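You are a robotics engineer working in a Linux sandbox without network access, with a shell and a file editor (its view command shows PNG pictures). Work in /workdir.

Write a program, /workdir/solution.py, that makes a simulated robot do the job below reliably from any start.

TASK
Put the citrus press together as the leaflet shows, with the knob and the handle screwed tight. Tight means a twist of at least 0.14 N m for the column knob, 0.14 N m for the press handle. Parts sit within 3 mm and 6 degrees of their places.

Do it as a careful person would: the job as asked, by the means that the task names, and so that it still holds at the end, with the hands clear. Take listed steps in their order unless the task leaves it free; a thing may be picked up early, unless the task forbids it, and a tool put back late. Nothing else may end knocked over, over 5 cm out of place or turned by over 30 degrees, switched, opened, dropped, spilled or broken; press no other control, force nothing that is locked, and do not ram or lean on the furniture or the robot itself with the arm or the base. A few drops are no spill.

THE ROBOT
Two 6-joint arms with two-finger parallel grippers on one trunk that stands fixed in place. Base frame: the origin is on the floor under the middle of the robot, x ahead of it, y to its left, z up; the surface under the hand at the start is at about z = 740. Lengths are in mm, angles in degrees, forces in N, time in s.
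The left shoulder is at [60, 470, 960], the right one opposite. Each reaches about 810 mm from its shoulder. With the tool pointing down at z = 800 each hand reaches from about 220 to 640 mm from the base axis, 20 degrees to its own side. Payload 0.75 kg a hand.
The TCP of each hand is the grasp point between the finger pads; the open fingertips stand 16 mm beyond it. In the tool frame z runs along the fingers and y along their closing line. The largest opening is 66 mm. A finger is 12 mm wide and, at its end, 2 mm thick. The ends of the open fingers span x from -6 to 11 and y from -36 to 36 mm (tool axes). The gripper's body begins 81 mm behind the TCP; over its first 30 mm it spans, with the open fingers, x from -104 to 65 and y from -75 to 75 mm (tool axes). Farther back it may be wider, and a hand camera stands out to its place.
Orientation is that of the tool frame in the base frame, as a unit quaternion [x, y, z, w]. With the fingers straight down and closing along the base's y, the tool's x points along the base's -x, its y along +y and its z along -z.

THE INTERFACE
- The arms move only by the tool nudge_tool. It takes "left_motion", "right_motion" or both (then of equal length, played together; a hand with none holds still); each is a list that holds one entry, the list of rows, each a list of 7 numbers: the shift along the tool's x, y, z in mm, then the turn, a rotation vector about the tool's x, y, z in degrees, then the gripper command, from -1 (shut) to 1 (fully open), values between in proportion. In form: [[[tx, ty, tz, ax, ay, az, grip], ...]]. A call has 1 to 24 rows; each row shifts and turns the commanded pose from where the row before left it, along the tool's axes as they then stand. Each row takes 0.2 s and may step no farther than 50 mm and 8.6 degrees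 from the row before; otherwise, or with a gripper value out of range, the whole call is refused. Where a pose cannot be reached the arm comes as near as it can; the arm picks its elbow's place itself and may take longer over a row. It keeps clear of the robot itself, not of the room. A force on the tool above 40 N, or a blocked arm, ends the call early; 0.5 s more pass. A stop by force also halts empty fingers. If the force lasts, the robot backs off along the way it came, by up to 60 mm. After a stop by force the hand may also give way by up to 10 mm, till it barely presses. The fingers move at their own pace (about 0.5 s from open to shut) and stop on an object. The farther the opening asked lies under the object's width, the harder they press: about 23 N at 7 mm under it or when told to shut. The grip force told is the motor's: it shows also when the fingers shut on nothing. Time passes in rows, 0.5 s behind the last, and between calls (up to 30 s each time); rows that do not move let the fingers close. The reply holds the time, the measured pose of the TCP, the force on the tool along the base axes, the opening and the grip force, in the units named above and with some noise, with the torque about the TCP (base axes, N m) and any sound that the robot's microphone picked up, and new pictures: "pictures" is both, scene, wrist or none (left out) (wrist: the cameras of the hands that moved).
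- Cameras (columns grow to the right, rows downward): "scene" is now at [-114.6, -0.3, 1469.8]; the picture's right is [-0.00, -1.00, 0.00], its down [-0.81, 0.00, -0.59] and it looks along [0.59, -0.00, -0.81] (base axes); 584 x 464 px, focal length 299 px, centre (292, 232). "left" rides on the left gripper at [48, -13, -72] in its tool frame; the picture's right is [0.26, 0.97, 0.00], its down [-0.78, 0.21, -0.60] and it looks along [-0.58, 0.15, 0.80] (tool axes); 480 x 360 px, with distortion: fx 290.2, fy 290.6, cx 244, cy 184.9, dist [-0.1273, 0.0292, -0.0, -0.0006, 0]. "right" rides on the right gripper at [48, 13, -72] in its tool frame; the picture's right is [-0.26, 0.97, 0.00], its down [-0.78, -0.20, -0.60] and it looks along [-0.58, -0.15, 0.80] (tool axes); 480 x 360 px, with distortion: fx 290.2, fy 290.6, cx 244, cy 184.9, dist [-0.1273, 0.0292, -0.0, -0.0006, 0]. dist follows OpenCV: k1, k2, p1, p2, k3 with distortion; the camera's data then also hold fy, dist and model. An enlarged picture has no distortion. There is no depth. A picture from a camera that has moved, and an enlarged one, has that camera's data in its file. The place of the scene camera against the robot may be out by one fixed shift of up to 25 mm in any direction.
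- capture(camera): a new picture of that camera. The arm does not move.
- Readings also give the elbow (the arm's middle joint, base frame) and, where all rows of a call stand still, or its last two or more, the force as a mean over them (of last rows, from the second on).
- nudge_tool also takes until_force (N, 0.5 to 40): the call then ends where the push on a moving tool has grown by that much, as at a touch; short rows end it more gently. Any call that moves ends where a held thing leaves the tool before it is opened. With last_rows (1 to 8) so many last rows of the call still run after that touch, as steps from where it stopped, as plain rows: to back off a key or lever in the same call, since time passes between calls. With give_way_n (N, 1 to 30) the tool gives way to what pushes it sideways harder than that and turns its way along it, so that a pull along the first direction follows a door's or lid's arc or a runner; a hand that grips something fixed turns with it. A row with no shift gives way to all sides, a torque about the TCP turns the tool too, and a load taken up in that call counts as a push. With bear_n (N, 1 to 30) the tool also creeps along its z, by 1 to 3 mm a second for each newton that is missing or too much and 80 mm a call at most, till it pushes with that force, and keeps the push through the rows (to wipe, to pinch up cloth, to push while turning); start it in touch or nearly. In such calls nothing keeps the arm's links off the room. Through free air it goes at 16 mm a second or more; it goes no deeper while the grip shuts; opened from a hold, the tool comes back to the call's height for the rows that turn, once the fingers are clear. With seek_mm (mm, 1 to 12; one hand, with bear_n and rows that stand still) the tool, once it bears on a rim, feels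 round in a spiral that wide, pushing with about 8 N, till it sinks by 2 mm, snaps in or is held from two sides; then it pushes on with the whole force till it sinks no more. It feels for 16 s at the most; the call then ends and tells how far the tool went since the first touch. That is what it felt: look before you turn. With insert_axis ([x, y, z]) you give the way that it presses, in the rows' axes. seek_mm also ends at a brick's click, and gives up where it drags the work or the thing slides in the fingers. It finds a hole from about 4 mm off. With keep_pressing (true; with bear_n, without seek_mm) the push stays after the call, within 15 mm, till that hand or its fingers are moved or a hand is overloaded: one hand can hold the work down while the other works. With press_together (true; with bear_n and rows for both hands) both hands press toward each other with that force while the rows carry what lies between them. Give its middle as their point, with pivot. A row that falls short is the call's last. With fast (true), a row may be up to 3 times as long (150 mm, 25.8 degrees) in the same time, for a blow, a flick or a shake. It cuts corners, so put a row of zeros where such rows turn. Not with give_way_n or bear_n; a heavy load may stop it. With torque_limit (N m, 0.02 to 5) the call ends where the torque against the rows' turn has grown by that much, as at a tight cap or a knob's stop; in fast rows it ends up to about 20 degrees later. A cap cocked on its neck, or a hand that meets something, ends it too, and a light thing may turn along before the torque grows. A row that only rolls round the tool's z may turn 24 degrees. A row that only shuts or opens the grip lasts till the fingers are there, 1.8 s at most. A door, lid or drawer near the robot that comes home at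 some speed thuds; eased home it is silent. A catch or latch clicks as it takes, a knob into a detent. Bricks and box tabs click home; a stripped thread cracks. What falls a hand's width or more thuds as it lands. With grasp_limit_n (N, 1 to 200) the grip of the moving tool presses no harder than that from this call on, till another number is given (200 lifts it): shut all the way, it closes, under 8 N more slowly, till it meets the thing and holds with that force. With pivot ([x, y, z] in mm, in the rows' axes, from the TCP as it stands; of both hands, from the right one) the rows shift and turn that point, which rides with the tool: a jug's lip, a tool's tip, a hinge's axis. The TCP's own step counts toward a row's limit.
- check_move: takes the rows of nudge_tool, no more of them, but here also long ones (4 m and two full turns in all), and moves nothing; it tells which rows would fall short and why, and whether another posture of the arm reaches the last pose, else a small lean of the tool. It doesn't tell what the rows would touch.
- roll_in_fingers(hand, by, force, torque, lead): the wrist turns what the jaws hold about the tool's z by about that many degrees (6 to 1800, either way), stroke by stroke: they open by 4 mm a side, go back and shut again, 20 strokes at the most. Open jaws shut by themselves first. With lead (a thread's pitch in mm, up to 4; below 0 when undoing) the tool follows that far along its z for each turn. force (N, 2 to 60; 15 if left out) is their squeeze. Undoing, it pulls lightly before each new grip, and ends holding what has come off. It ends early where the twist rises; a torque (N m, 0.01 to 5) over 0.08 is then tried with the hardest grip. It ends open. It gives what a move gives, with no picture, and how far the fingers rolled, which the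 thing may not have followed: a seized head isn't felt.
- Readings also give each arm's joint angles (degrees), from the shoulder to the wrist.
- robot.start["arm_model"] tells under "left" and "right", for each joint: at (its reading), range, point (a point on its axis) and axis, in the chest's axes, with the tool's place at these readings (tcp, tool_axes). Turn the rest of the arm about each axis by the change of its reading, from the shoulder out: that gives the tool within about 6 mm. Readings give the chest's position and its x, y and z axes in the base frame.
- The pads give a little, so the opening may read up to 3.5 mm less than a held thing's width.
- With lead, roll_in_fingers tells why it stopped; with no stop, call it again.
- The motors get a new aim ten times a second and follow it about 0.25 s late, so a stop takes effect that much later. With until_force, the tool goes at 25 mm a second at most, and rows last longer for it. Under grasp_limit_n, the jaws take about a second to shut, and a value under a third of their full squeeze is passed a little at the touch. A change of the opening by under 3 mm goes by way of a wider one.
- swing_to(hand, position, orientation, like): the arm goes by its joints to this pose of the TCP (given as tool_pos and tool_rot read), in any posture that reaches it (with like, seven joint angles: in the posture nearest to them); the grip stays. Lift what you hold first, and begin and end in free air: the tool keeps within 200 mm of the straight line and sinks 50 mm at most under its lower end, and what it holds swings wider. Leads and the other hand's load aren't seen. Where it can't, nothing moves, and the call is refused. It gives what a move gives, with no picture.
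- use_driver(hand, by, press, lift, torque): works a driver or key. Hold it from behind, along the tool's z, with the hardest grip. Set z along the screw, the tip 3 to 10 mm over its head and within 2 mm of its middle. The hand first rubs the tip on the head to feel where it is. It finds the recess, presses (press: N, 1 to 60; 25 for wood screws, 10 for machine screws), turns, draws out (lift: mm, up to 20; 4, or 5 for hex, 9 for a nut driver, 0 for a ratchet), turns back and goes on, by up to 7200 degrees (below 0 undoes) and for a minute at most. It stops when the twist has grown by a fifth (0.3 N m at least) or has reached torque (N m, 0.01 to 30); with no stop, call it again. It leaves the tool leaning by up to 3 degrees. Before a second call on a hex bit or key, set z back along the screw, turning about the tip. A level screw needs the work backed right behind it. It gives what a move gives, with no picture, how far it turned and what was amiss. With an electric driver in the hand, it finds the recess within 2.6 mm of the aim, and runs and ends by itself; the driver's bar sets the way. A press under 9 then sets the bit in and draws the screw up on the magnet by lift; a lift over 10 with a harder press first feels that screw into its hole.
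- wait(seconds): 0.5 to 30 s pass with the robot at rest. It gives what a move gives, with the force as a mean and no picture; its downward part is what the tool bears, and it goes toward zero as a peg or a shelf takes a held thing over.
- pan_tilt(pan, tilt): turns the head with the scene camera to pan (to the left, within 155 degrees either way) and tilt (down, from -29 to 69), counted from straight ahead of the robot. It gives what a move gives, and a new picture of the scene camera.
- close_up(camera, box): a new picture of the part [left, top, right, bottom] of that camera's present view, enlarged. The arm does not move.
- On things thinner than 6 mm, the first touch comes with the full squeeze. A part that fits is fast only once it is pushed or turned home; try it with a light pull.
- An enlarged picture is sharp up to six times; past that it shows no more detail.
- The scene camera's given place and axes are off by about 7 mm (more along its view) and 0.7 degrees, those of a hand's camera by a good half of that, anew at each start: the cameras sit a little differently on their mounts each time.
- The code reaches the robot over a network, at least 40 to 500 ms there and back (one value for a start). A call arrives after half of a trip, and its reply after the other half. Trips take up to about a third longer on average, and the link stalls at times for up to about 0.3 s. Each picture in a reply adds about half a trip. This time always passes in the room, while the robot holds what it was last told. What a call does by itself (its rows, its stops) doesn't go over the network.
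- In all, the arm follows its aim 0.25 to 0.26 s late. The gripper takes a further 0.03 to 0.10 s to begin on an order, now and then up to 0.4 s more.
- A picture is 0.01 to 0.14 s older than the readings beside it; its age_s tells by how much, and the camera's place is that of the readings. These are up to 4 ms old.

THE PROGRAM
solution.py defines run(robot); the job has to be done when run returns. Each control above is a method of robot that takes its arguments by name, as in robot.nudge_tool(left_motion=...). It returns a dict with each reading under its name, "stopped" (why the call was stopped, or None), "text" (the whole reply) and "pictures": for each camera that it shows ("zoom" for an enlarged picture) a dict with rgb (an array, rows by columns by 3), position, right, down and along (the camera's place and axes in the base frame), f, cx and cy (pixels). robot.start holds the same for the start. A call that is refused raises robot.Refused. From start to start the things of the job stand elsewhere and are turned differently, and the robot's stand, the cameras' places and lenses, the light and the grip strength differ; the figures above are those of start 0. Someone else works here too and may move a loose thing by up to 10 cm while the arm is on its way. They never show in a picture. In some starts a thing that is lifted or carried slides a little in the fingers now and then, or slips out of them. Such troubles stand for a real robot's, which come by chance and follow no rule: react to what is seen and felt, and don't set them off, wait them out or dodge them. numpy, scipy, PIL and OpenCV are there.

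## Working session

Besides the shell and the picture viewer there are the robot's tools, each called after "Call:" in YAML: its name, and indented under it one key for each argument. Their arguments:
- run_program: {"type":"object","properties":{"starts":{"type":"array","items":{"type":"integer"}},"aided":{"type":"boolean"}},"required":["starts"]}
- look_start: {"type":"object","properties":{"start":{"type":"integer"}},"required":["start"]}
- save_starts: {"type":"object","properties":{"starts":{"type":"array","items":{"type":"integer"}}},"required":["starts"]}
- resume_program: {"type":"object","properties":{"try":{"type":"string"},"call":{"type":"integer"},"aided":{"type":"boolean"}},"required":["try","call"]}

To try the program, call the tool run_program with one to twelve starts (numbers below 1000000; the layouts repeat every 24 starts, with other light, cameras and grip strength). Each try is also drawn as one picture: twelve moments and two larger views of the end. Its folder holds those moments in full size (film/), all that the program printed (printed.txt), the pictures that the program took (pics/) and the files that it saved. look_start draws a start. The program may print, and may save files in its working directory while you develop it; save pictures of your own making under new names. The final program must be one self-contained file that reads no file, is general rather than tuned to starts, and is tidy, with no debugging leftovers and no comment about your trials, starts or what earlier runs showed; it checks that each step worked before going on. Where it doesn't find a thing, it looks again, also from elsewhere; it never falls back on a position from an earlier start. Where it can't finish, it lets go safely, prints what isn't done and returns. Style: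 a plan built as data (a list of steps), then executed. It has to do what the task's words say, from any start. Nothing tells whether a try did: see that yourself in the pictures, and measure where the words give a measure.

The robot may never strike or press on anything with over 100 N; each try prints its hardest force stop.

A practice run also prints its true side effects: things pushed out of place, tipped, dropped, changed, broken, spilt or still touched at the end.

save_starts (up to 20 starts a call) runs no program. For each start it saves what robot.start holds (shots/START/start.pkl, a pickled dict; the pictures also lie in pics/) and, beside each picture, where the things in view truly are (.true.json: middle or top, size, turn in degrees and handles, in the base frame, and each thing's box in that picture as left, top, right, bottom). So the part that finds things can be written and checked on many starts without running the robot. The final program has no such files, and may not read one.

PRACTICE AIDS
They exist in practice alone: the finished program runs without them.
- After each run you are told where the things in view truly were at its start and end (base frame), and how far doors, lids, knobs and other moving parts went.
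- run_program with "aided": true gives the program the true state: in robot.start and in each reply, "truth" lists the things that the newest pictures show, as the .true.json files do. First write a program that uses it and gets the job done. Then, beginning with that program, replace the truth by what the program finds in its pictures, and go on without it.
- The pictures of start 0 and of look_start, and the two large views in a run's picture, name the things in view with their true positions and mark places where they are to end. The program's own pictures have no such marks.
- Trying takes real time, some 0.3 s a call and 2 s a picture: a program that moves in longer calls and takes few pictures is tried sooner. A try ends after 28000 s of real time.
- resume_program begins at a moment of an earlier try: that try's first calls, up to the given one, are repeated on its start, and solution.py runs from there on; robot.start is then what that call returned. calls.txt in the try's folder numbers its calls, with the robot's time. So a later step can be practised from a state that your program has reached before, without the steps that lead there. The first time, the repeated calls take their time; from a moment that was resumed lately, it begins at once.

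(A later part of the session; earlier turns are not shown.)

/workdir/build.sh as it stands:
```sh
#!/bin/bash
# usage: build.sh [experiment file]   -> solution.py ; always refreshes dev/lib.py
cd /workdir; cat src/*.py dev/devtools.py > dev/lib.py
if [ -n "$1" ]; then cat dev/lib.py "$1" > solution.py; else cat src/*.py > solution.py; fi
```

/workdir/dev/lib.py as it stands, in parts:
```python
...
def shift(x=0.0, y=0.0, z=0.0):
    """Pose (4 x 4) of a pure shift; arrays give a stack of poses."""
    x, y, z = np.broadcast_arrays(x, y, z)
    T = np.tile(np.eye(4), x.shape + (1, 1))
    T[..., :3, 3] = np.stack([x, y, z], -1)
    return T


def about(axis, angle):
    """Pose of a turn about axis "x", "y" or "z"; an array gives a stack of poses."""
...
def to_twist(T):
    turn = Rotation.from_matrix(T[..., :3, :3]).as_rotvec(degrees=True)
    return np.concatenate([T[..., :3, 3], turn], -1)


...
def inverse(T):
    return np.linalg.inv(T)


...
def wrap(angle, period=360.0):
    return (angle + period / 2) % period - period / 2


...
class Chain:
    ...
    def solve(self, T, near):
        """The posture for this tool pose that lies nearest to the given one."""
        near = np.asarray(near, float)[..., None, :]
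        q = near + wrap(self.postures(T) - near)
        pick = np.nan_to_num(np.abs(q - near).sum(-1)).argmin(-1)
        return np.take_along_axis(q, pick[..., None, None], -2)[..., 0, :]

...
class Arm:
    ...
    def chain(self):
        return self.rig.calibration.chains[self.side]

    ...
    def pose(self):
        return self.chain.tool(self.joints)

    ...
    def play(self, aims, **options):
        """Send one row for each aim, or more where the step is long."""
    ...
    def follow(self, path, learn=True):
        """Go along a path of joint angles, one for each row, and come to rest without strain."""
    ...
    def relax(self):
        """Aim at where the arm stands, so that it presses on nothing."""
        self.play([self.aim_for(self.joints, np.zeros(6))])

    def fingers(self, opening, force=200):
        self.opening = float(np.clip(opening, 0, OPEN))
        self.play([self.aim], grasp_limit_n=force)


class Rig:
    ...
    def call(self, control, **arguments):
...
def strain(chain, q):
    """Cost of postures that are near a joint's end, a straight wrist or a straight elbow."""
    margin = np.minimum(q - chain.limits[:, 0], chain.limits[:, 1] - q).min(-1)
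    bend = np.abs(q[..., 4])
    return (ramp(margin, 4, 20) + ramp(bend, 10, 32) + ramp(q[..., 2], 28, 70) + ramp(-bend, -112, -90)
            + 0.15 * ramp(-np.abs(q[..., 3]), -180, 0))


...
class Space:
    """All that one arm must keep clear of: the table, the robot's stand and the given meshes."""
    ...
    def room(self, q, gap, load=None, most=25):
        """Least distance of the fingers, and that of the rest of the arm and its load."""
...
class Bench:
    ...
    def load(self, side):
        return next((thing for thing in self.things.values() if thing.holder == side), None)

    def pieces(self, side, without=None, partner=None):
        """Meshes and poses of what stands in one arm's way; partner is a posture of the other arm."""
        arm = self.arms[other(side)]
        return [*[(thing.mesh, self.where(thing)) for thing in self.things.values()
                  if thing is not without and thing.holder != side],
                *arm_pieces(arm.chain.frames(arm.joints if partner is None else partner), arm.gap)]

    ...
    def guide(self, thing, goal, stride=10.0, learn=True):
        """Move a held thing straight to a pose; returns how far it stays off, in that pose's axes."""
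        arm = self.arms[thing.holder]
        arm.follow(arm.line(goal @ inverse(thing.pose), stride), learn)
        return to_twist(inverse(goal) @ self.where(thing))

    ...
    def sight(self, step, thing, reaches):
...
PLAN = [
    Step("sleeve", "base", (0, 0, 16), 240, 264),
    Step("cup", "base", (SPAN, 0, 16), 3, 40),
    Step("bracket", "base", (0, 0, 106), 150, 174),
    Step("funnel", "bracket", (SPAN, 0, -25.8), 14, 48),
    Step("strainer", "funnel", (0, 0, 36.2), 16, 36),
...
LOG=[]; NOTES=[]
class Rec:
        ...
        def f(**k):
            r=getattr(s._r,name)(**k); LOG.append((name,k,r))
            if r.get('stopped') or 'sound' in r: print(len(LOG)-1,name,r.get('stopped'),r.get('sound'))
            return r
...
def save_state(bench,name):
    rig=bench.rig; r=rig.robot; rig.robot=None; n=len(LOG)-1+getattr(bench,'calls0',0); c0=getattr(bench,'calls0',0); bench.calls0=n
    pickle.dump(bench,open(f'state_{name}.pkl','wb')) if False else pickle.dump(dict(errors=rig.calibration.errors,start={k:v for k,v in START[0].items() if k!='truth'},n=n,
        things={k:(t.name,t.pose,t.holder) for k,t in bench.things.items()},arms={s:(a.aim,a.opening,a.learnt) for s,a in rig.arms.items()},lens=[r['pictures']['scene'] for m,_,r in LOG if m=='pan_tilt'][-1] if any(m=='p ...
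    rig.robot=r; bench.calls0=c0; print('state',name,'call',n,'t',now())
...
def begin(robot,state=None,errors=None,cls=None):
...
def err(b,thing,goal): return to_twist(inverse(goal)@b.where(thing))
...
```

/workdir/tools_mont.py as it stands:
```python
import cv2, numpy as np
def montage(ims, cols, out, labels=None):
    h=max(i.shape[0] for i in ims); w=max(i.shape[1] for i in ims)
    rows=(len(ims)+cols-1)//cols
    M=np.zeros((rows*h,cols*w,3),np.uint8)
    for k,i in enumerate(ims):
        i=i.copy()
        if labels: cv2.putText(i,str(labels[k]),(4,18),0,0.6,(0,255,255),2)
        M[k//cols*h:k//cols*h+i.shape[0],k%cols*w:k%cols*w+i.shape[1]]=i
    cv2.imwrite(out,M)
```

```bash
cd /workdir; ls runs/015_start0 runs/015_start0/film | head -60; tail -30 runs/015_start0/printed.txt; tail -5 runs/015_start0/calls.txt | cut -c1-300; cat dev/load.py; sed -n 1,30p tmp/truth.txt
```

```text
runs/015_start0:
calls.txt
film
film.png
hold.pkl
log.pkl
notes.pkl
pics
printed.txt
sheet0.png
sheet1.png
solution.py
state_handle_hover.pkl
state_head.pkl

runs/015_start0/film:
00_103s.png
01_128s.png
02_153s.png
03_172s.png
04_205s.png
05_249s.png
06_295s.png
07_354s.png
08_416s.png
09_467s.png
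10_553s.png
11_623s.png
== head left 0.69 tilt 60 w 22 [ 59.17  47.33  49.59 -59.72  68.19  84.58]
pick moved [ 0.96  0.11  1.15 -0.19  0.14  0.13]
gap 23.5 22
lifted 23.5 [-2.62 -0.97 -1.8 ]
watcher [20.6  44.15 65.98 94.24 68.99 54.77]
in hand [-0.53  2.31 -0.55 -0.11 -0.05 -0.37] support [-0.05  0.07  0.29  0.03  0.06 -0.  ]
in hand [-0.14 -0.05  0.38  0.09 -0.07  0.33] support [-0.07  0.07  0.07  0.03 -0.01  0.01]
aim [ 0.31 -0.25 -4.58 -0.3  -0.21 -0.11]
entry [-0.09 -0.71 -1.78  0.08  0.03  0.27]
down [-0.31 -0.29  4.2  -0.33  0.74  0.08]
check [-0.32 -0.02  1.    0.2   0.8   0.19]
state head call 287 t 561.6
== handle right 0.02 tilt 60 w 26 [ 42.65  26.28  74.32  47.85  31.19 -58.39]
pick moved [-0.59  0.02 -0.08  0.02 -0.09 -0.27]
gap 23.5 26
lifted 23.5 [0.49 1.18 0.77]
watcher [ 19.9   27.9   77.53  74.06  73.94 -19.28]
in hand [ 1.3  -0.07  0.81 -1.41  0.04 -0.46] support [-0.33 -0.63 -0.69 -0.17  0.18 -0.36]
in hand [ 0.12  0.13 -0.02  0.03 -0.15 -0.24] support [-0.07 -0.04 -0.11 -0.06  0.16  0.04]
state handle_hover call 318 t 621.8
314 620.5 s nudge_tool
315 621.8 s wait
316 622.0 s close_up
317 622.5 s close_up
318 622.9 s capture
import pickle,sys,time,os,glob
sys.path.insert(0,'/workdir/dev'); sys.path.insert(0,'/workdir')
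from lib import *
from tools_mont import montage
np.set_printoptions(precision=2,suppress=True,linewidth=170)
class Fake:
    def __init__(s,start): s.start=start
def getlog(run): return pickle.load(open(glob.glob(f'/workdir/runs/{run}*/log.pkl')[0],'rb'))
def load(run,calibrate=True):
    LOG=getlog(run); run=os.path.basename(glob.glob(f'/workdir/runs/{run}*')[0])
    rig=Rig(Fake(LOG[0][2])); cal=rig.calibration
    scene=[];looks=[];truth={}
    for i,(n,k,r) in enumerate(LOG):
        if 'left_tool_pos' in r:
            for a in rig.arms.values(): a.read(r)
        for t in r.get('truth',[]): truth.setdefault(t['name'],t)
        if n=='start': continue
        for cam,p in r.get('pictures',{}).items():
            v=View(p); v.index=i; v.kind=cam
            if cam=='zoom': cam=k['camera']
            if cam!='scene': looks.append(v)
            elif v.kind=='zoom': scene.append(v)
            rig.placed(v,cam)
    f=f'/workdir/runs/{run}/cal.npy'
    if calibrate and os.path.exists(f): cal.assume(np.load(f))
    elif calibrate:
        t=time.time(); g=cal.adjust(scene[:3],looks[:50] if run.startswith('004') else looks[:12 if run<'008' else 16]); np.save(f,cal.errors); print(run,g,round(time.time()-t,1),'s')
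    for v in scene+looks: cal.place(v)
    return cal,scene,looks,truth
def trace(run,side):
    """per call: commanded joints per row and reading after"""
    LOG=getlog(run); rig=Rig(Fake(LOG[0][2])); a=rig.arms[side]; aim=a.reading; out=[]
    for i,(n,k,r) in enumerate(LOG):
        aims=None
        if n=='swing_to' and k['hand']==side: aim=np.array(k['like'])[JOINTS]; aims=[aim]
        if n=='nudge_tool' and side+'_motion' in k:
            aims=[]
            for row in k[side+'_motion'][0]: aim=a.told_chain.solve(a.told_chain.tool(aim)@from_twist(row[:6]),aim); aims.append(aim)
        if 'left_tool_pos' in r: a.read(r); out.append((i,n,r['t'],aims,aim,a.reading,r))
    return out
def gam(v,g=.7): return (255*(v.rgb[...,::-1]/255.)**g).astype(np.uint8)
blue glass cloth
   4 {'name': 'blue glass cloth', 'centre': [307.0, 814.0, 755.0], 'corners': [[204.0, 764.0, 759.0], [317.0, 700.0, 741.0], [444.0, 786.0, 741.0], [376.0, 935.0, 746.0]], 'top_z': 785.0}
   15 {'name': 'blue glass cloth', 'centre': [258.0, 864.0, 755.0], 'corners': [[154.0, 814.0, 759.0], [267.0, 750.0, 741.0], [394.0, 836.0, 741.0], [326.0, 985.0, 746.0]], 'top_z': 785.0}
coil spring
   0 663 152 777 yaw -63 tilt 0 740 815 [36.0, 36.0, 75.0]
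   1 292 67 777 yaw 111 tilt 0 740 815 
   2 571 238 777 yaw -70 tilt 0 740 815 
   3 593 213 777 yaw 42 tilt 0 740 815 
   4 630 126 777 yaw -80 tilt 0 740 815 
   5 559 438 777 yaw 108 tilt 0 740 815 
   6 532 339 777 yaw -68 tilt 0 740 815 
   7 532 233 777 yaw -177 tilt 0 740 815 
   8 548 197 777 yaw 117 tilt 0 740 815 
   9 599 308 777 yaw -36 tilt 0 740 815 
   10 548 338 777 yaw -140 tilt 0 740 815 
   11 635 249 777 yaw 14 tilt 0 740 815 
   12 562 235 777 yaw -70 tilt 0 740 815 
   13 593 173 777 yaw 148 tilt 0 740 815 
   14 633 93 777 yaw -31 tilt 0 740 815 
   15 299 91 777 yaw -74 tilt 0 740 815 
   16 403 89 777 yaw -156 tilt 0 740 815 
   17 402 104 777 yaw -112 tilt 0 740 815 
   18 572 318 777 yaw -153 tilt 0 740 815 
   19 458 255 777 yaw 176 tilt 0 740 815 
   20 460 224 777 yaw -154 tilt 0 740 815 
   21 292 66 777 yaw 20 tilt 0 740 815 
   22 427 178 777 yaw -12 tilt 0 740 815 
   23 415 313 777 yaw -123 tilt 0 740 815 
column knob
   0 449 -144 754 yaw -97 tilt 0 740 769 [34.0, 34.0, 29.0]
```

View /workdir/start0/pics/000_scene.png

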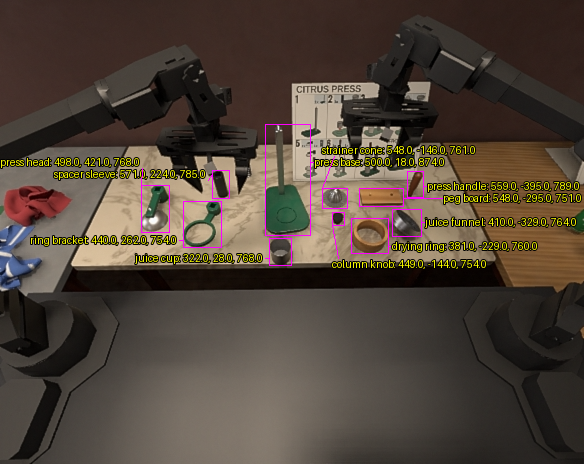

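```bash
cd /workdir; python3 -c "
import cv2
im=cv2.imread('runs/015_start0/film.png'); print(im.shape)
im=cv2.imread('runs/015_start0/sheet1.png'); print(im.shape)"; ls runs/015_start0/pics | tail -5; cat tools_mont.py; cat dev/plot.py | head -30
```

```text
(1000, 1280, 3)
(760, 1520, 3)
367_zoom.png
368_zoom.json
368_zoom.png
369_right.json
369_right.png
import cv2, numpy as np
def montage(ims, cols, out, labels=None):
    h=max(i.shape[0] for i in ims); w=max(i.shape[1] for i in ims)
    rows=(len(ims)+cols-1)//cols
    M=np.zeros((rows*h,cols*w,3),np.uint8)
    for k,i in enumerate(ims):
        i=i.copy()
        if labels: cv2.putText(i,str(labels[k]),(4,18),0,0.6,(0,255,255),2)
        M[k//cols*h:k//cols*h+i.shape[0],k%cols*w:k%cols*w+i.shape[1]]=i
    cv2.imwrite(out,M)
import cv2,numpy as np
def plot(series,w=500,h=300,title=''):
    im=np.full((h,w,3),255,np.uint8); X=np.concatenate([s[0] for s in series]); Y=np.concatenate([s[1] for s in series]); x0,x1,y0,y1=X.min(),X.max(),Y.min(),Y.max()
    f=lambda x,y:(int(40+(x-x0)/(x1-x0+1e-9)*(w-50)),int(h-20-(y-y0)/(y1-y0+1e-9)*(h-30)))
    for lo,hi,ax in((x0,x1,0),(y0,y1,1)):
        st=10**np.floor(np.log10((hi-lo+1e-9)/2)); st*=5 if (hi-lo)/st>15 else 2 if (hi-lo)/st>8 else 1
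        for v in np.arange(np.ceil(lo/st)*st,hi+1e-9,st):
            a,b=(f(v,y0),f(v,y1)) if ax==0 else (f(x0,v),f(x1,v)); cv2.line(im,a,b,(225,225,225)); cv2.putText(im,f'{v:.3g}' if abs(v)>1e-9 else '0',(a[0]-8,h-5) if ax==0 else (2,a[1]+4),0,.35,(0,0,0))
    for (x,y),c in zip(series,[(255,0,0),(0,0,255),(0,150,0),(0,0,0),(200,0,200),(0,160,200)]):
        P=[f(a,b) for a,b in zip(x,y)]; cv2.polylines(im,[np.array(P)],False,c,1,cv2.LINE_AA); [cv2.circle(im,p,2,c,-1) for p in P]
    cv2.putText(im,title,(50,20),0,.5,(0,0,0)); return im
```

View /workdir/runs/015_start0/sheet1.png

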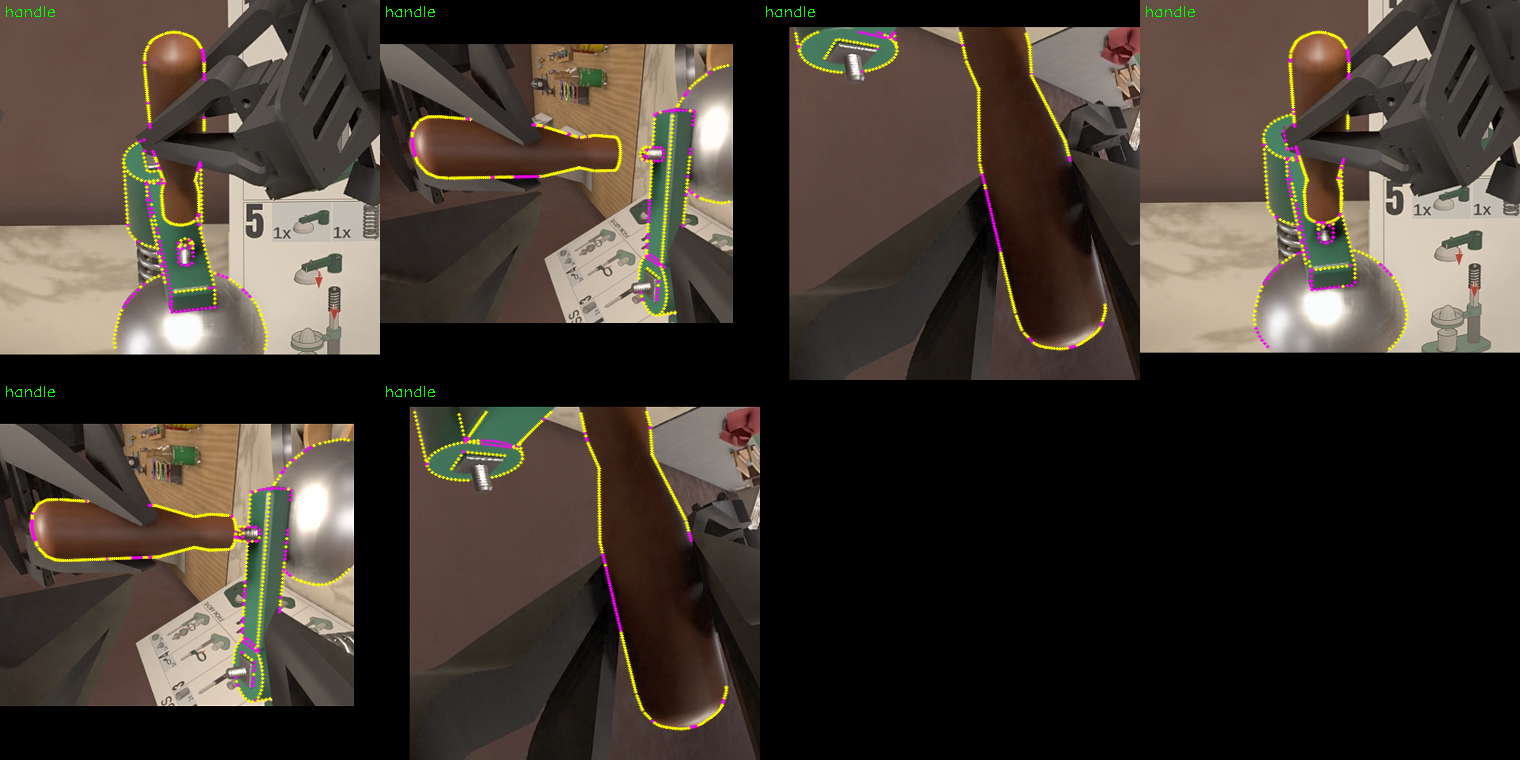

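```bash
cd /workdir; cat > dev/exp10.py <<'E'
def tr(b,name):
    r=b.rig.call('close_up',camera='scene',box=[250,100,330,164])
    return [t for t in r['truth'] if t['name']==name]
@guarded
def run(robot):
    b=begin(robot,'/workdir/runs/015_start0/state_handle_hover.pkl')
    turn,opening=pickle.load(open('/workdir/runs/015_start0/hold.pkl','rb'))
    step=PLAN[7]; th=b.things['handle']; sup=b.things['head']; arm=b.arms[th.holder]
    home=sup.pose@shift(*step.at)@turn
    print(tr(b,'press handle'),tr(b,'press head'))
    for h in (15,13,11,9,7,5,3):
        print(h,b.guide(th,shift(z=h)@home,2,False))
    print(tr(b,'press handle'),tr(b,'press head'))
    b.sight(step,th,(4,2)); print(err(b,th,sup.pose@shift(*step.at)@turn))
    save_state(b,'touch')
    grip=inverse(th.pose)
    A=np.arange(-120,121,10); q=arm.chain.solve(home@shift(z=10)@about('z',A)@grip,np.tile(arm.joints,(len(A),1)))
    sp=Space(arm,b.pieces(arm.side,th))
    for a,x in zip(A,q):
        if np.isfinite(x).all(): print(a,x.round(0),round(float(strain(arm.chain,x)),2),np.round(sp.room(x,46)))
E
./build.sh dev/exp10.py
```

```text
(no output)
```

Call:
resume_program:
  try: "015_start0"
  call: 318
  aided: true

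```text
start 0: the program ran to its end; ended at 643 s after 16 calls; force stops 0; side effects: cp handle is still touched; picture: runs/016_start0/film.png
truly, at the start (base frame, mm): press base middle [500.0, 18.0, 874.0], turned -81.0 degrees; juice cup middle [322.0, 28.0, 768.0], turned 64.0 degrees; spacer sleeve middle [571.0, 224.0, 785.0], turned -171.0 degrees; ring bracket middle [440.0, 262.0, 754.0], turned -110.0 degrees; juice funnel middle [410.0, -329.0, 764.0], turned -159.0 degrees; strainer cone middle [548.0, -146.0, 761.0], turned 117.0 degrees; coil spring middle [663.0, 152.0, 777.0], turned -63.0 degrees; press head middle [498.0, 421.0, 768.0], turned -90.0 degrees; column knob middle [449.0, -144.0, 754.0], turned -97.0 degrees; press handle middle [559.0, -395.0, 789.0], turned -16.0 degrees; drying ring middle [381.0, -229.0, 760.0], turned 90.0 degrees; peg board middle [548.0, -295.0, 751.0], turned -90.0 degrees
truly, at the end (base frame, mm): press base middle [500.0, 18.0, 874.0], turned -81.0 degrees; juice cup middle [465.0, 13.0, 784.0], turned 162.0 degrees; ring bracket middle [499.0, 18.0, 859.0], turned -81.0 degrees; juice funnel middle [410.0, -329.0, 764.0], turned -159.0 degrees; strainer cone middle [462.0, 15.0, 876.0], turned 96.0 degrees; coil spring middle [559.0, 27.0, 912.0], turned -97.0 degrees; press head middle [503.0, 19.0, 977.0], turned -81.0 degrees; column knob middle [449.0, -144.0, 754.0], turned -97.0 degrees; press handle middle [474.0, 15.0, 1047.0], turned 55.0 degrees; drying ring middle [381.0, -229.0, 760.0], turned 90.0 degrees; leaflet middle [721.0, -220.0, 873.0], turned -90.0 degrees; peg board middle [548.0, -295.0, 751.0], turned -90.0 degrees
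[{'name': 'press handle', 'centre': [475.0, 15.0, 1059.0], 'size': [27.0, 27.0, 98.0], 'yaw': 55.0, 'tilt': 1, 'foot_top_z': [1010.0, 1108.0]}] [{'name': 'press head', 'centre': [503.0, 19.0, 977.0], 'size': [80.0, 156.0, 56.0], 'yaw': -81.0, 'tilt': 1, 'foot_top_z': [947.0, 1006.0]}]
15 [ 1.16 -0.54  3.25 -0.11 -0.41  0.05]
13 [ 0.77  1.23  0.03  0.08  0.09 -0.  ]
11 [ 0.7  -0.15  2.82 -0.09 -0.05  0.09]
9 [ 1.22  0.3   2.78 -0.13 -0.32  0.02]
7 [ 0.51 -0.06 -0.55 -0.03  0.01 -0.03]
5 [ 0.93  0.1   1.16 -0.15 -0.39  0.24]
3 [ 0.85  0.19  2.95 -0.12 -0.32  0.16]
[{'name': 'press handle', 'centre': [474.0, 15.0, 1047.0], 'size': [27.0, 27.0, 98.0], 'yaw': 55.0, 'tilt': 1, 'foot_top_z': [998.0, 1097.0]}] [{'name': 'press head', 'centre': [503.0, 19.0, 977.0], 'size': [80.0, 156.0, 56.0], 'yaw': -81.0, 'tilt': 1, 'foot_top_z': [947.0, 1006.0]}]
in hand [0.15 0.46 0.34 0.36 0.26 1.38] support [ 0.22 -0.45  0.17 -0.02  0.11 -0.04]
[0.46 0.09 6.39 0.34 0.15 1.62]
state touch call 334 t 641.6
-80 [  65.   56.   19.  121.  -85. -108.] inf [25 25]
-70 [  64.   42.   47.  121.  -69. -103.] 0.38 [25 25]
-60 [  62.   35.   60.  122.  -56. -104.] 0.13 [25 25]
-50 [  60.   30.   68.  123.  -44. -109.] 0.07 [25 25]
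-40 [  57.   26.   74.  129.  -32. -119.] 0.08 [25 25]
-30 [ 54.  24.  78. -37.  22.  42.] 0.21 [25 25]
-20 [50. 23. 79. -4. 17.  4.] 0.47 [25 25]
-10 [ 46.  24.  78.  31.  21. -36.] 0.25 [25 25]
0 [ 43.  26.  74.  48.  31. -57.] 0.01 [25 25]
10 [ 40.  29.  68.  54.  42. -67.] 0.02 [25 25]
20 [ 37.  34.  59.  56.  55. -72.] 0.08 [25 25]
30 [ 36.  42.  46.  57.  68. -74.] 0.33 [25 25]
40 [ 34.  56.  19.  57.  84. -69.] inf [25 25]
```

```bash
cd /workdir; cat > dev/exp10.py <<'E'
def tr(b,name):
    r=b.rig.call('close_up',camera='scene',box=[250,100,330,164])
    return [{k:v for k,v in t.items() if k not in('name','size')} for t in r['truth'] if t['name']==name]
@guarded
def run(robot):
    b=begin(robot,'/workdir/runs/016_start0/state_touch.pkl')
    turn,opening=pickle.load(open('/workdir/runs/015_start0/hold.pkl','rb'))
    step=PLAN[7]; th=b.things['handle']; sup=b.things['head']; arm=b.arms[th.holder]
    home=sup.pose@shift(*step.at)@turn; grip=inverse(th.pose)
    def arc(a0,a1,z0,z1):
        path=[arm.joints]; n=int(abs(a1-a0)/5)
        for a,z in zip(np.linspace(a0,a1,n+1)[1:],np.linspace(z0,z1,n+1)[1:]): path.append(arm.chain.solve(home@shift(z=z)@about('z',a)@grip,path[-1]))
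        arm.follow(path[1:],False)
        r=LOG[-1][2]; return np.round(to_twist(inverse(home@about('z',a1))@arm.pose@inverse(grip)),1),r['right_ft_torque']
    z=6
    print(arc(0,-60,z-2,z-2),tr(b,'press handle'))
    for k in range(8):
        arm.relax(); arm.fingers(46); t=tr(b,'press handle'); print('open',t)
        arc(-60,20,z,z); arm.fingers(0,15); e=to_twist(inverse(home@about('z',20))@arm.pose@inverse(grip)); 
        print(k,np.round(e[:3],1),arm.gap,arc(20,-60,e[2]-1,e[2]-1.3))
    arm.relax(); arm.fingers(46); print('open',tr(b,'press handle'),tr(b,'press base'))
    save_state(b,'s8')
E
./build.sh dev/exp10.py
```

```text
(no output)
```

Call:
resume_program:
  try: "016_start0"
  call: 334
  aided: true

```text
start 0: the program ran to its end; ended at 806 s after 71 calls; force stops 0; side effects: none; picture: runs/017_start0/film.png
truly, at the start (base frame, mm): press base middle [500.0, 18.0, 874.0], turned -81.0 degrees; juice cup middle [322.0, 28.0, 768.0], turned 64.0 degrees; spacer sleeve middle [571.0, 224.0, 785.0], turned -171.0 degrees; ring bracket middle [440.0, 262.0, 754.0], turned -110.0 degrees; juice funnel middle [410.0, -329.0, 764.0], turned -159.0 degrees; strainer cone middle [548.0, -146.0, 761.0], turned 117.0 degrees; coil spring middle [663.0, 152.0, 777.0], turned -63.0 degrees; press head middle [498.0, 421.0, 768.0], turned -90.0 degrees; column knob middle [449.0, -144.0, 754.0], turned -97.0 degrees; press handle middle [559.0, -395.0, 789.0], turned -16.0 degrees; drying ring middle [381.0, -229.0, 760.0], turned 90.0 degrees; peg board middle [548.0, -295.0, 751.0], turned -90.0 degrees
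truly, at the end (base frame, mm): press base middle [499.0, 19.0, 874.0], turned -80.0 degrees; juice cup middle [464.0, 14.0, 784.0], turned 163.0 degrees; spacer sleeve middle [558.0, 29.0, 801.0], turned 100.0 degrees; ring bracket middle [498.0, 19.0, 859.0], turned -80.0 degrees; juice funnel middle [410.0, -329.0, 764.0], turned -159.0 degrees; strainer cone middle [461.0, 15.0, 876.0], turned 97.0 degrees; coil spring middle [558.0, 29.0, 912.0], turned -96.0 degrees; press head middle [502.0, 20.0, 977.0], turned -80.0 degrees; column knob middle [449.0, -144.0, 754.0], turned -97.0 degrees; press handle middle [474.0, 14.0, 1045.0], turned 79.0 degrees; drying ring middle [381.0, -229.0, 760.0], turned 90.0 degrees; leaflet middle [721.0, -220.0, 873.0], turned -90.0 degrees; peg board middle [548.0, -295.0, 751.0], turned -90.0 degrees
(array([ 2.2, -0.7,  6.5,  0.2, -0.3, -0. ]), [0.11, -0.13, 0.19]) [{'centre': [474.0, 14.0, 1047.0], 'yaw': -6.0, 'tilt': 1, 'foot_top_z': [998.0, 1096.0]}]
open [{'centre': [475.0, 14.0, 1047.0], 'yaw': -7.0, 'tilt': 1, 'foot_top_z': [998.0, 1097.0]}]
0 [ 1.4 -0.3  7.9] 23.2 (array([ 3.4, -1.1,  7.8,  0.2, -0.2,  0. ]), [0.16, -0.09, 0.26])
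open [{'centre': [475.0, 14.0, 1047.0], 'yaw': -86.0, 'tilt': 1, 'foot_top_z': [998.0, 1096.0]}]
1 [ 1.3 -0.1  9. ] 22.8 (array([ 3.8, -1.1,  9. ,  0.2, -0.5, -0.1]), [0.11, 0.03, 0.11])
open [{'centre': [474.0, 14.0, 1047.0], 'yaw': -166.0, 'tilt': 1, 'foot_top_z': [997.0, 1096.0]}]
2 [1.3 0.4 8.7] 23.2 (array([ 3.1, -1.3,  8.7,  0.1, -0.3, -0.1]), [0.12, -0.08, 0.22])
open [{'centre': [474.0, 14.0, 1046.0], 'yaw': 115.0, 'tilt': 1, 'foot_top_z': [997.0, 1096.0]}]
3 [0.9 0.4 8.6] 22.9 (array([ 3. , -0.9,  8.4,  0.2, -0.4,  0.1]), [0.13, -0.13, 0.24])
open [{'centre': [474.0, 14.0, 1046.0], 'yaw': 35.0, 'tilt': 1, 'foot_top_z': [997.0, 1095.0]}]
4 [0.4 0.6 8.3] 23.7 (array([ 2.8, -1.1,  8.5,  0. , -0.4, -0.1]), [0.19, -0.14, 0.23])
open [{'centre': [474.0, 14.0, 1046.0], 'yaw': -42.0, 'tilt': 1, 'foot_top_z': [997.0, 1095.0]}]
5 [0.9 0.8 7.7] 22.9 (array([ 2.6, -0.7,  8. ,  0.1, -0.3, -0.2]), [0.21, -0.1, 0.32])
open [{'centre': [474.0, 14.0, 1046.0], 'yaw': -123.0, 'tilt': 1, 'foot_top_z': [996.0, 1095.0]}]
6 [1.2 0.6 8.9] 23.4 (array([ 2.2, -1.5,  9.4, -0. , -0. , -0.1]), [0.22, -0.27, 0.27])
open [{'centre': [474.0, 14.0, 1045.0], 'yaw': 159.0, 'tilt': 1, 'foot_top_z': [996.0, 1095.0]}]
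7 [1.1 0.8 8. ] 23.3 (array([ 2.1, -1. ,  8.2, -0. , -0.3, -0.1]), [0.16, -0.17, 0.29])
open [{'centre': [474.0, 14.0, 1045.0], 'yaw': 79.0, 'tilt': 1, 'foot_top_z': [996.0, 1094.0]}] [{'centre': [499.0, 19.0, 874.0], 'yaw': -80.0, 'tilt': 0, 'foot_top_z': [740.0, 1008.0]}]
state s8 call 405 t 804.9
```

```bash
cd /workdir; cat > dev/exp10.py <<'E'
def tr(b,name):
    r=b.rig.call('close_up',camera='scene',box=[250,100,330,164])
    return [(t['centre'],t['yaw']) for t in r['truth'] if t['name']==name]
@guarded
def run(robot):
    b=begin(robot,'/workdir/runs/017_start0/state_s8.pkl')
    turn,opening=pickle.load(open('/workdir/runs/015_start0/hold.pkl','rb'))
    step=PLAN[7]; th=b.things['handle']; sup=b.things['head']; arm=b.arms[th.holder]
    home=sup.pose@shift(*step.at)@turn; grip=inverse(th.pose)
    def arc(a0,a1,z0,z1,relax=True):
        path=[arm.joints]; n=int(abs(a1-a0)/5)
        for a,z in zip(np.linspace(a0,a1,n+1)[1:],np.linspace(z0,z1,n+1)[1:]): path.append(arm.chain.solve(home@shift(z=z)@about('z',a)@grip,path[-1]))
        if relax: arm.follow(path[1:],False)
        else:
            ways=np.sign(np.diff(path,axis=0)); aims=list(map(arm.aim_for,path[1:],ways)); arm.play(aims+[aims[-1]]*3)
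        r=LOG[-1][2]; T=np.array(r['right_ft_torque']); return np.round(to_twist(inverse(home@about('z',a1))@arm.pose@inverse(grip)),1),T,round(T@arm.pose[:3,2],2),r['right_wrist_force'],r['right_finger_force']
    z=3; last=79
    for k in range(17):
        arc(-60,20,z,z); arm.fingers(0,10); e=to_twist(inverse(home@about('z',20))@arm.pose@inverse(grip)); 
        a=arc(20,-60,e[2]-1,e[2]-1.3,False); arm.relax(); arm.fingers(46); t=tr(b,'press handle')[0]
        print(k,*a,t[0][2],wrap(t[1]-last)); last=t[1]
        if k in(8,10,12,14): save_state(b,f'k{k}')
    print(tr(b,'press base'))
    save_state(b,'s25')
E
./build.sh dev/exp10.py
```

```text
(no output)
```

Call:
resume_program:
  try: "017_start0"
  call: 405
  aided: true

```text
start 0: the program ran to its end; ended at 1134 s after 138 calls; force stops 0; side effects: none; picture: runs/018_start0/film.png
truly, at the start (base frame, mm): press base middle [500.0, 18.0, 874.0], turned -81.0 degrees; juice cup middle [322.0, 28.0, 768.0], turned 64.0 degrees; spacer sleeve middle [571.0, 224.0, 785.0], turned -171.0 degrees; ring bracket middle [440.0, 262.0, 754.0], turned -110.0 degrees; juice funnel middle [410.0, -329.0, 764.0], turned -159.0 degrees; strainer cone middle [548.0, -146.0, 761.0], turned 117.0 degrees; coil spring middle [663.0, 152.0, 777.0], turned -63.0 degrees; press head middle [498.0, 421.0, 768.0], turned -90.0 degrees; column knob middle [449.0, -144.0, 754.0], turned -97.0 degrees; press handle middle [559.0, -395.0, 789.0], turned -16.0 degrees; drying ring middle [381.0, -229.0, 760.0], turned 90.0 degrees; peg board middle [548.0, -295.0, 751.0], turned -90.0 degrees
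truly, at the end (base frame, mm): press base middle [497.0, 20.0, 874.0], turned -79.0 degrees; juice cup middle [463.0, 14.0, 784.0], turned 164.0 degrees; spacer sleeve middle [557.0, 31.0, 801.0], turned 101.0 degrees; ring bracket middle [497.0, 20.0, 859.0], turned -79.0 degrees; juice funnel middle [410.0, -329.0, 764.0], turned -159.0 degrees; strainer cone middle [459.0, 15.0, 877.0], turned 98.0 degrees; coil spring middle [557.0, 31.0, 912.0], turned -95.0 degrees; press head middle [501.0, 20.0, 976.0], turned -79.0 degrees; column knob middle [449.0, -144.0, 754.0], turned -97.0 degrees; press handle middle [472.0, 15.0, 1042.0], turned 70.0 degrees; drying ring middle [381.0, -229.0, 760.0], turned 90.0 degrees; leaflet middle [721.0, -220.0, 873.0], turned -90.0 degrees; peg board middle [548.0, -295.0, 751.0], turned -90.0 degrees
0 [ 1.3 -0.5  5.2  0.1 -0.2  0.1] [0.19 0.01 0.33] 0.01 [-4.7, -15.1, -1.6] 8.6 1045.0 -80.0
1 [ 2.3 -0.3  6.   0.1 -0.3 -0.1] [0.26 0.   0.33] 0.07 [-6.0, -15.2, -2.2] 9.1 1044.0 -80.0
2 [ 2.7 -0.   5.8  0.1 -0.2  0.3] [0.26 0.01 0.35] 0.06 [-3.3, -14.1, -2.2] 8.0 1044.0 -79.0
3 [ 1.3  0.1  5.8  0.1 -0.1  0.1] [ 0.22 -0.01  0.32] 0.04 [-6.1, -16.7, -2.4] 8.4 1044.0 -79.0
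4 [ 1.4  0.5  5.1  0.3  0.  -0.2] [0.24 0.03 0.33] 0.06 [-5.3, -16.0, -1.7] 8.7 1044.0 -83.0
5 [ 2.8  0.1  6.3  0.1 -0.  -0.1] [ 0.17 -0.21  0.28] -0.01 [-6.4, -17.6, -3.2] 9.1 1043.0 -81.0
6 [1.4 0.9 5.  0.2 0.1 0.3] [0.14 0.03 0.3 ] -0.02 [-7.5, -17.2, -2.0] 8.3 1043.0 -80.0
7 [ 0.8  0.6  5.6  0.2  0.2 -0.1] [0.23 0.05 0.33] 0.05 [-7.7, -16.9, -1.3] 8.1 1043.0 -82.0
8 [ 2.3  0.4  4.7  0.2 -0.1  0.3] [0.18 0.04 0.38] -0.02 [-6.1, -15.4, -1.3] 8.3 1042.0 -77.0
state k8 call 478 t 978.6
9 [ 3.8  0.2  5.7  0.  -0.   0.2] [ 0.19 -0.04  0.4 ] -0.03 [-5.0, -15.6, -1.2] 8.4 1042.0 -7.0
10 [ 3.3 -0.1  8.2  0.   0.1  0.2] [ 0.2  -0.01  0.41] -0.02 [-4.4, -16.0, -1.5] 9.3 1042.0 -1.0
state k10 call 494 t 1017.3
11 [ 3.2 -0.1  5.2  0.3  0.1  0.2] [ 0.22 -0.04  0.35] 0.02 [-4.2, -13.9, -1.4] 8.9 1042.0 0.0
12 [ 3.6 -0.1  5.3  0.   0.   0.3] [ 0.16 -0.01  0.39] -0.05 [-4.7, -15.3, -1.8] 9.7 1042.0 0.0
state k12 call 510 t 1056.4
13 [ 3.4 -0.1  4.8  0.3  0.1  0.6] [ 0.24 -0.06  0.41] 0.0 [-4.6, -14.5, -1.2] 9.1 1042.0 0.0
14 [ 3.4 -0.3  5.   0.3  0.1  0.4] [ 0.19 -0.05  0.35] -0.01 [-4.9, -15.5, -1.5] 8.3 1042.0 0.0
state k14 call 526 t 1095.1
15 [ 3.3 -0.8  6.2  0.3  0.   0.4] [ 0.18 -0.05  0.39] -0.04 [-3.7, -14.9, -1.1] 9.0 1042.0 0.0
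16 [ 4.1 -0.4  4.9  0.2 -0.1  0.5] [ 0.17 -0.06  0.32] -0.01 [-4.8, -15.4, -1.7] 8.5 1042.0 0.0
[([497.0, 20.0, 874.0], -79.0)]
state s25 call 543 t 1133.5
```

```bash
cd /workdir; cat > dev/exp10.py <<'E'
def tr(b,name):
    r=b.rig.call('close_up',camera='scene',box=[250,100,330,164])
    return [(t['centre'],t['yaw']) for t in r['truth'] if t['name']==name]
@guarded
def run(robot):
    b=begin(robot,'/workdir/runs/018_start0/state_k10.pkl')
    turn,opening=pickle.load(open('/workdir/runs/015_start0/hold.pkl','rb'))
    step=PLAN[7]; th=b.things['handle']; sup=b.things['head']; arm=b.arms[th.holder]
    home=sup.pose@shift(*step.at)@turn; grip=inverse(th.pose); home=shift(-1.5,1)@home
    def arc(a0,a1,z0,z1,relax=True):
        path=[arm.joints]; n=int(abs(a1-a0)/5)
        for a,z in zip(np.linspace(a0,a1,n+1)[1:],np.linspace(z0,z1,n+1)[1:]): path.append(arm.chain.solve(home@shift(z=z)@about('z',a)@grip,path[-1]))
        if relax: arm.follow(path[1:],False)
        else:
            ways=np.sign(np.diff(path,axis=0)); aims=list(map(arm.aim_for,path[1:],ways)); arm.play(aims+[aims[-1]]*3)
        r=LOG[-1][2]; T=np.array(r['right_ft_torque']); return np.round(to_twist(inverse(home@about('z',a1))@arm.pose@inverse(grip))[:3],1),T,round(T@arm.pose[:3,2],2),r['right_wrist_force'],r['right_finger_force']
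    z=2; last=tr(b,'press handle')[0][1]; arc(-60,20,z,z)
    for F,sg in [(0,1)]*3+[(15,1)]*3+[(200,1)]*5+[(0,1)]*2+[(8,-1),(12,-1),(16,-1),(20,-1),(200,-1)]:
        a0,a1=(20,-10)[::sg]
        arc(a1,a0,z,z)
        if F: arm.fingers(0,F)
        e=to_twist(inverse(home@about('z',a0))@arm.pose@inverse(grip)); 
        a=arc(a0,a1,z,z,False); arm.relax(); arm.fingers(46); t=tr(b,'press handle')[0]
        print(F,sg,*a,t[0][2],wrap(t[1]-last)); last=t[1]
    print(tr(b,'press base'))
E
./build.sh dev/exp10.py
```

```text
(no output)
```

Call:
resume_program:
  try: "018_start0"
  call: 494
  aided: true

```text
start 0: the program ran to its end; ended at 1212 s after 108 calls; force stops 0; side effects: none; picture: runs/019_start0/film.png
truly, at the start (base frame, mm): press base middle [500.0, 18.0, 874.0], turned -81.0 degrees; juice cup middle [322.0, 28.0, 768.0], turned 64.0 degrees; spacer sleeve middle [571.0, 224.0, 785.0], turned -171.0 degrees; ring bracket middle [440.0, 262.0, 754.0], turned -110.0 degrees; juice funnel middle [410.0, -329.0, 764.0], turned -159.0 degrees; strainer cone middle [548.0, -146.0, 761.0], turned 117.0 degrees; coil spring middle [663.0, 152.0, 777.0], turned -63.0 degrees; press head middle [498.0, 421.0, 768.0], turned -90.0 degrees; column knob middle [449.0, -144.0, 754.0], turned -97.0 degrees; press handle middle [559.0, -395.0, 789.0], turned -16.0 degrees; drying ring middle [381.0, -229.0, 760.0], turned 90.0 degrees; peg board middle [548.0, -295.0, 751.0], turned -90.0 degrees
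truly, at the end (base frame, mm): press base middle [496.0, 20.0, 874.0], turned -79.0 degrees; juice cup middle [462.0, 14.0, 784.0], turned 164.0 degrees; spacer sleeve middle [556.0, 32.0, 801.0], turned 102.0 degrees; ring bracket middle [496.0, 20.0, 859.0], turned -78.0 degrees; juice funnel middle [410.0, -329.0, 764.0], turned -159.0 degrees; strainer cone middle [456.0, 15.0, 876.0], turned 99.0 degrees; coil spring middle [555.0, 32.0, 912.0], turned -94.0 degrees; press head middle [500.0, 21.0, 976.0], turned -79.0 degrees; column knob middle [449.0, -144.0, 754.0], turned -97.0 degrees; press handle middle [471.0, 15.0, 1042.0], turned 78.0 degrees; drying ring middle [381.0, -229.0, 760.0], turned 90.0 degrees; leaflet middle [721.0, -220.0, 873.0], turned -90.0 degrees; peg board middle [548.0, -295.0, 751.0], turned -90.0 degrees
0 1 [ 1.5 -1.   1.4] [-0.16  0.26  0.14] 0.06 [13.7, 11.6, 0.0] 0.2 1042.0 0.0
0 1 [ 0.7 -1.6  2.1] [-0.11  0.29  0.16] 0.09 [13.7, 12.6, -0.2] 0.1 1042.0 0.0
0 1 [ 1.  -1.   1.3] [-0.11  0.28  0.15] 0.09 [14.2, 11.6, -0.3] 0.1 1042.0 0.0
15 1 [ 3.  -0.3  3.7] [-0.03  0.21  0.33] -0.01 [18.5, 19.3, 0.2] 12.1 1042.0 -3.0
15 1 [3.7 0.3 4.5] [-0.02  0.2   0.32] -0.01 [17.4, 17.7, -0.1] 12.7 1042.0 0.0
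15 1 [ 3.2 -0.1  2.8] [-0.01  0.24  0.35] 0.01 [19.8, 18.4, -1.6] 12.7 1042.0 -1.0
200 1 [ 2.7 -1.4  5.4] [-0.07  0.24  0.39] -0.04 [17.1, 18.1, 0.2] 19.2 1042.0 -8.0
200 1 [2.5 0.8 2.3] [-0.07  0.25  0.35] -0.01 [16.0, 16.4, -0.4] 22.9 1042.0 -2.0
200 1 [ 2.8 -0.6  4. ] [-0.09  0.19  0.36] -0.07 [18.3, 18.0, -0.6] 22.6 1042.0 0.0
200 1 [2.7 0.9 2.2] [-0.09  0.2   0.41] -0.08 [18.0, 17.7, 0.4] 22.9 1042.0 0.0
200 1 [2.6 0.5 2.4] [-0.05  0.19  0.38] -0.06 [18.3, 19.2, 0.1] 22.9 1042.0 0.0
0 1 [-0.2 -2.7  1.1] [-0.13  0.25  0.16] 0.05 [12.4, 10.6, -0.4] 0.0 1042.0 0.0
0 1 [ 0.6 -2.2  1.1] [-0.1   0.27  0.15] 0.09 [14.2, 12.6, -0.6] 0.2 1042.0 0.0
8 -1 [1.6 0.7 1.7] [ 0.05 -0.22 -0.31] -0.04 [-16.9, -9.0, -0.3] 6.2 1042.0 0.0
12 -1 [1.4 0.5 1. ] [-0.01 -0.35 -0.31] -0.16 [-13.9, -5.6, 0.2] 11.2 1042.0 0.0
16 -1 [1.8 0.4 0.7] [ 0.06 -0.22 -0.44] 0.02 [-16.1, -8.5, -0.2] 12.7 1042.0 0.0
20 -1 [1.6 0.5 0.8] [-0.01 -0.39 -0.47] -0.12 [-15.2, -6.5, -0.8] 18.1 1042.0 0.0
200 -1 [1.7 0.4 1.1] [-0.07 -0.27 -0.35] -0.07 [-17.7, -11.6, 0.3] 22.7 1042.0 21.0
[([496.0, 20.0, 874.0], -79.0)]
```

```bash
cd /workdir; ls runs/003_start0/pics | head -40; ls tmp | head -80
```

```text
000_left.json
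000_left.png
000_right.json
000_right.png
000_scene.json
000_scene.png
001_scene.json
001_scene.png
002_zoom.json
002_zoom.png
003_zoom.json
003_zoom.png
004_zoom.json
004_zoom.png
005_zoom.json
005_zoom.png
006_zoom.json
006_zoom.png
007_zoom.json
007_zoom.png
008_zoom.json
008_zoom.png
009_zoom.json
009_zoom.png
B.pkl
D.pkl
a.png
a.txt
b.png
b.txt
m0.png
m1.png
old
pairs.pkl
truth.txt
```

```bash
cd /workdir; python3 -c "
import cv2,glob
from tools_mont import montage
fs=sorted(glob.glob('runs/003_start0/pics/00[2-9]_zoom.png'))
montage([cv2.resize(cv2.imread(f),None,fx=.6,fy=.6) for f in fs],4,'tmp/a.png',[f[-12:-9] for f in fs])"
```

```text
(no output)
```

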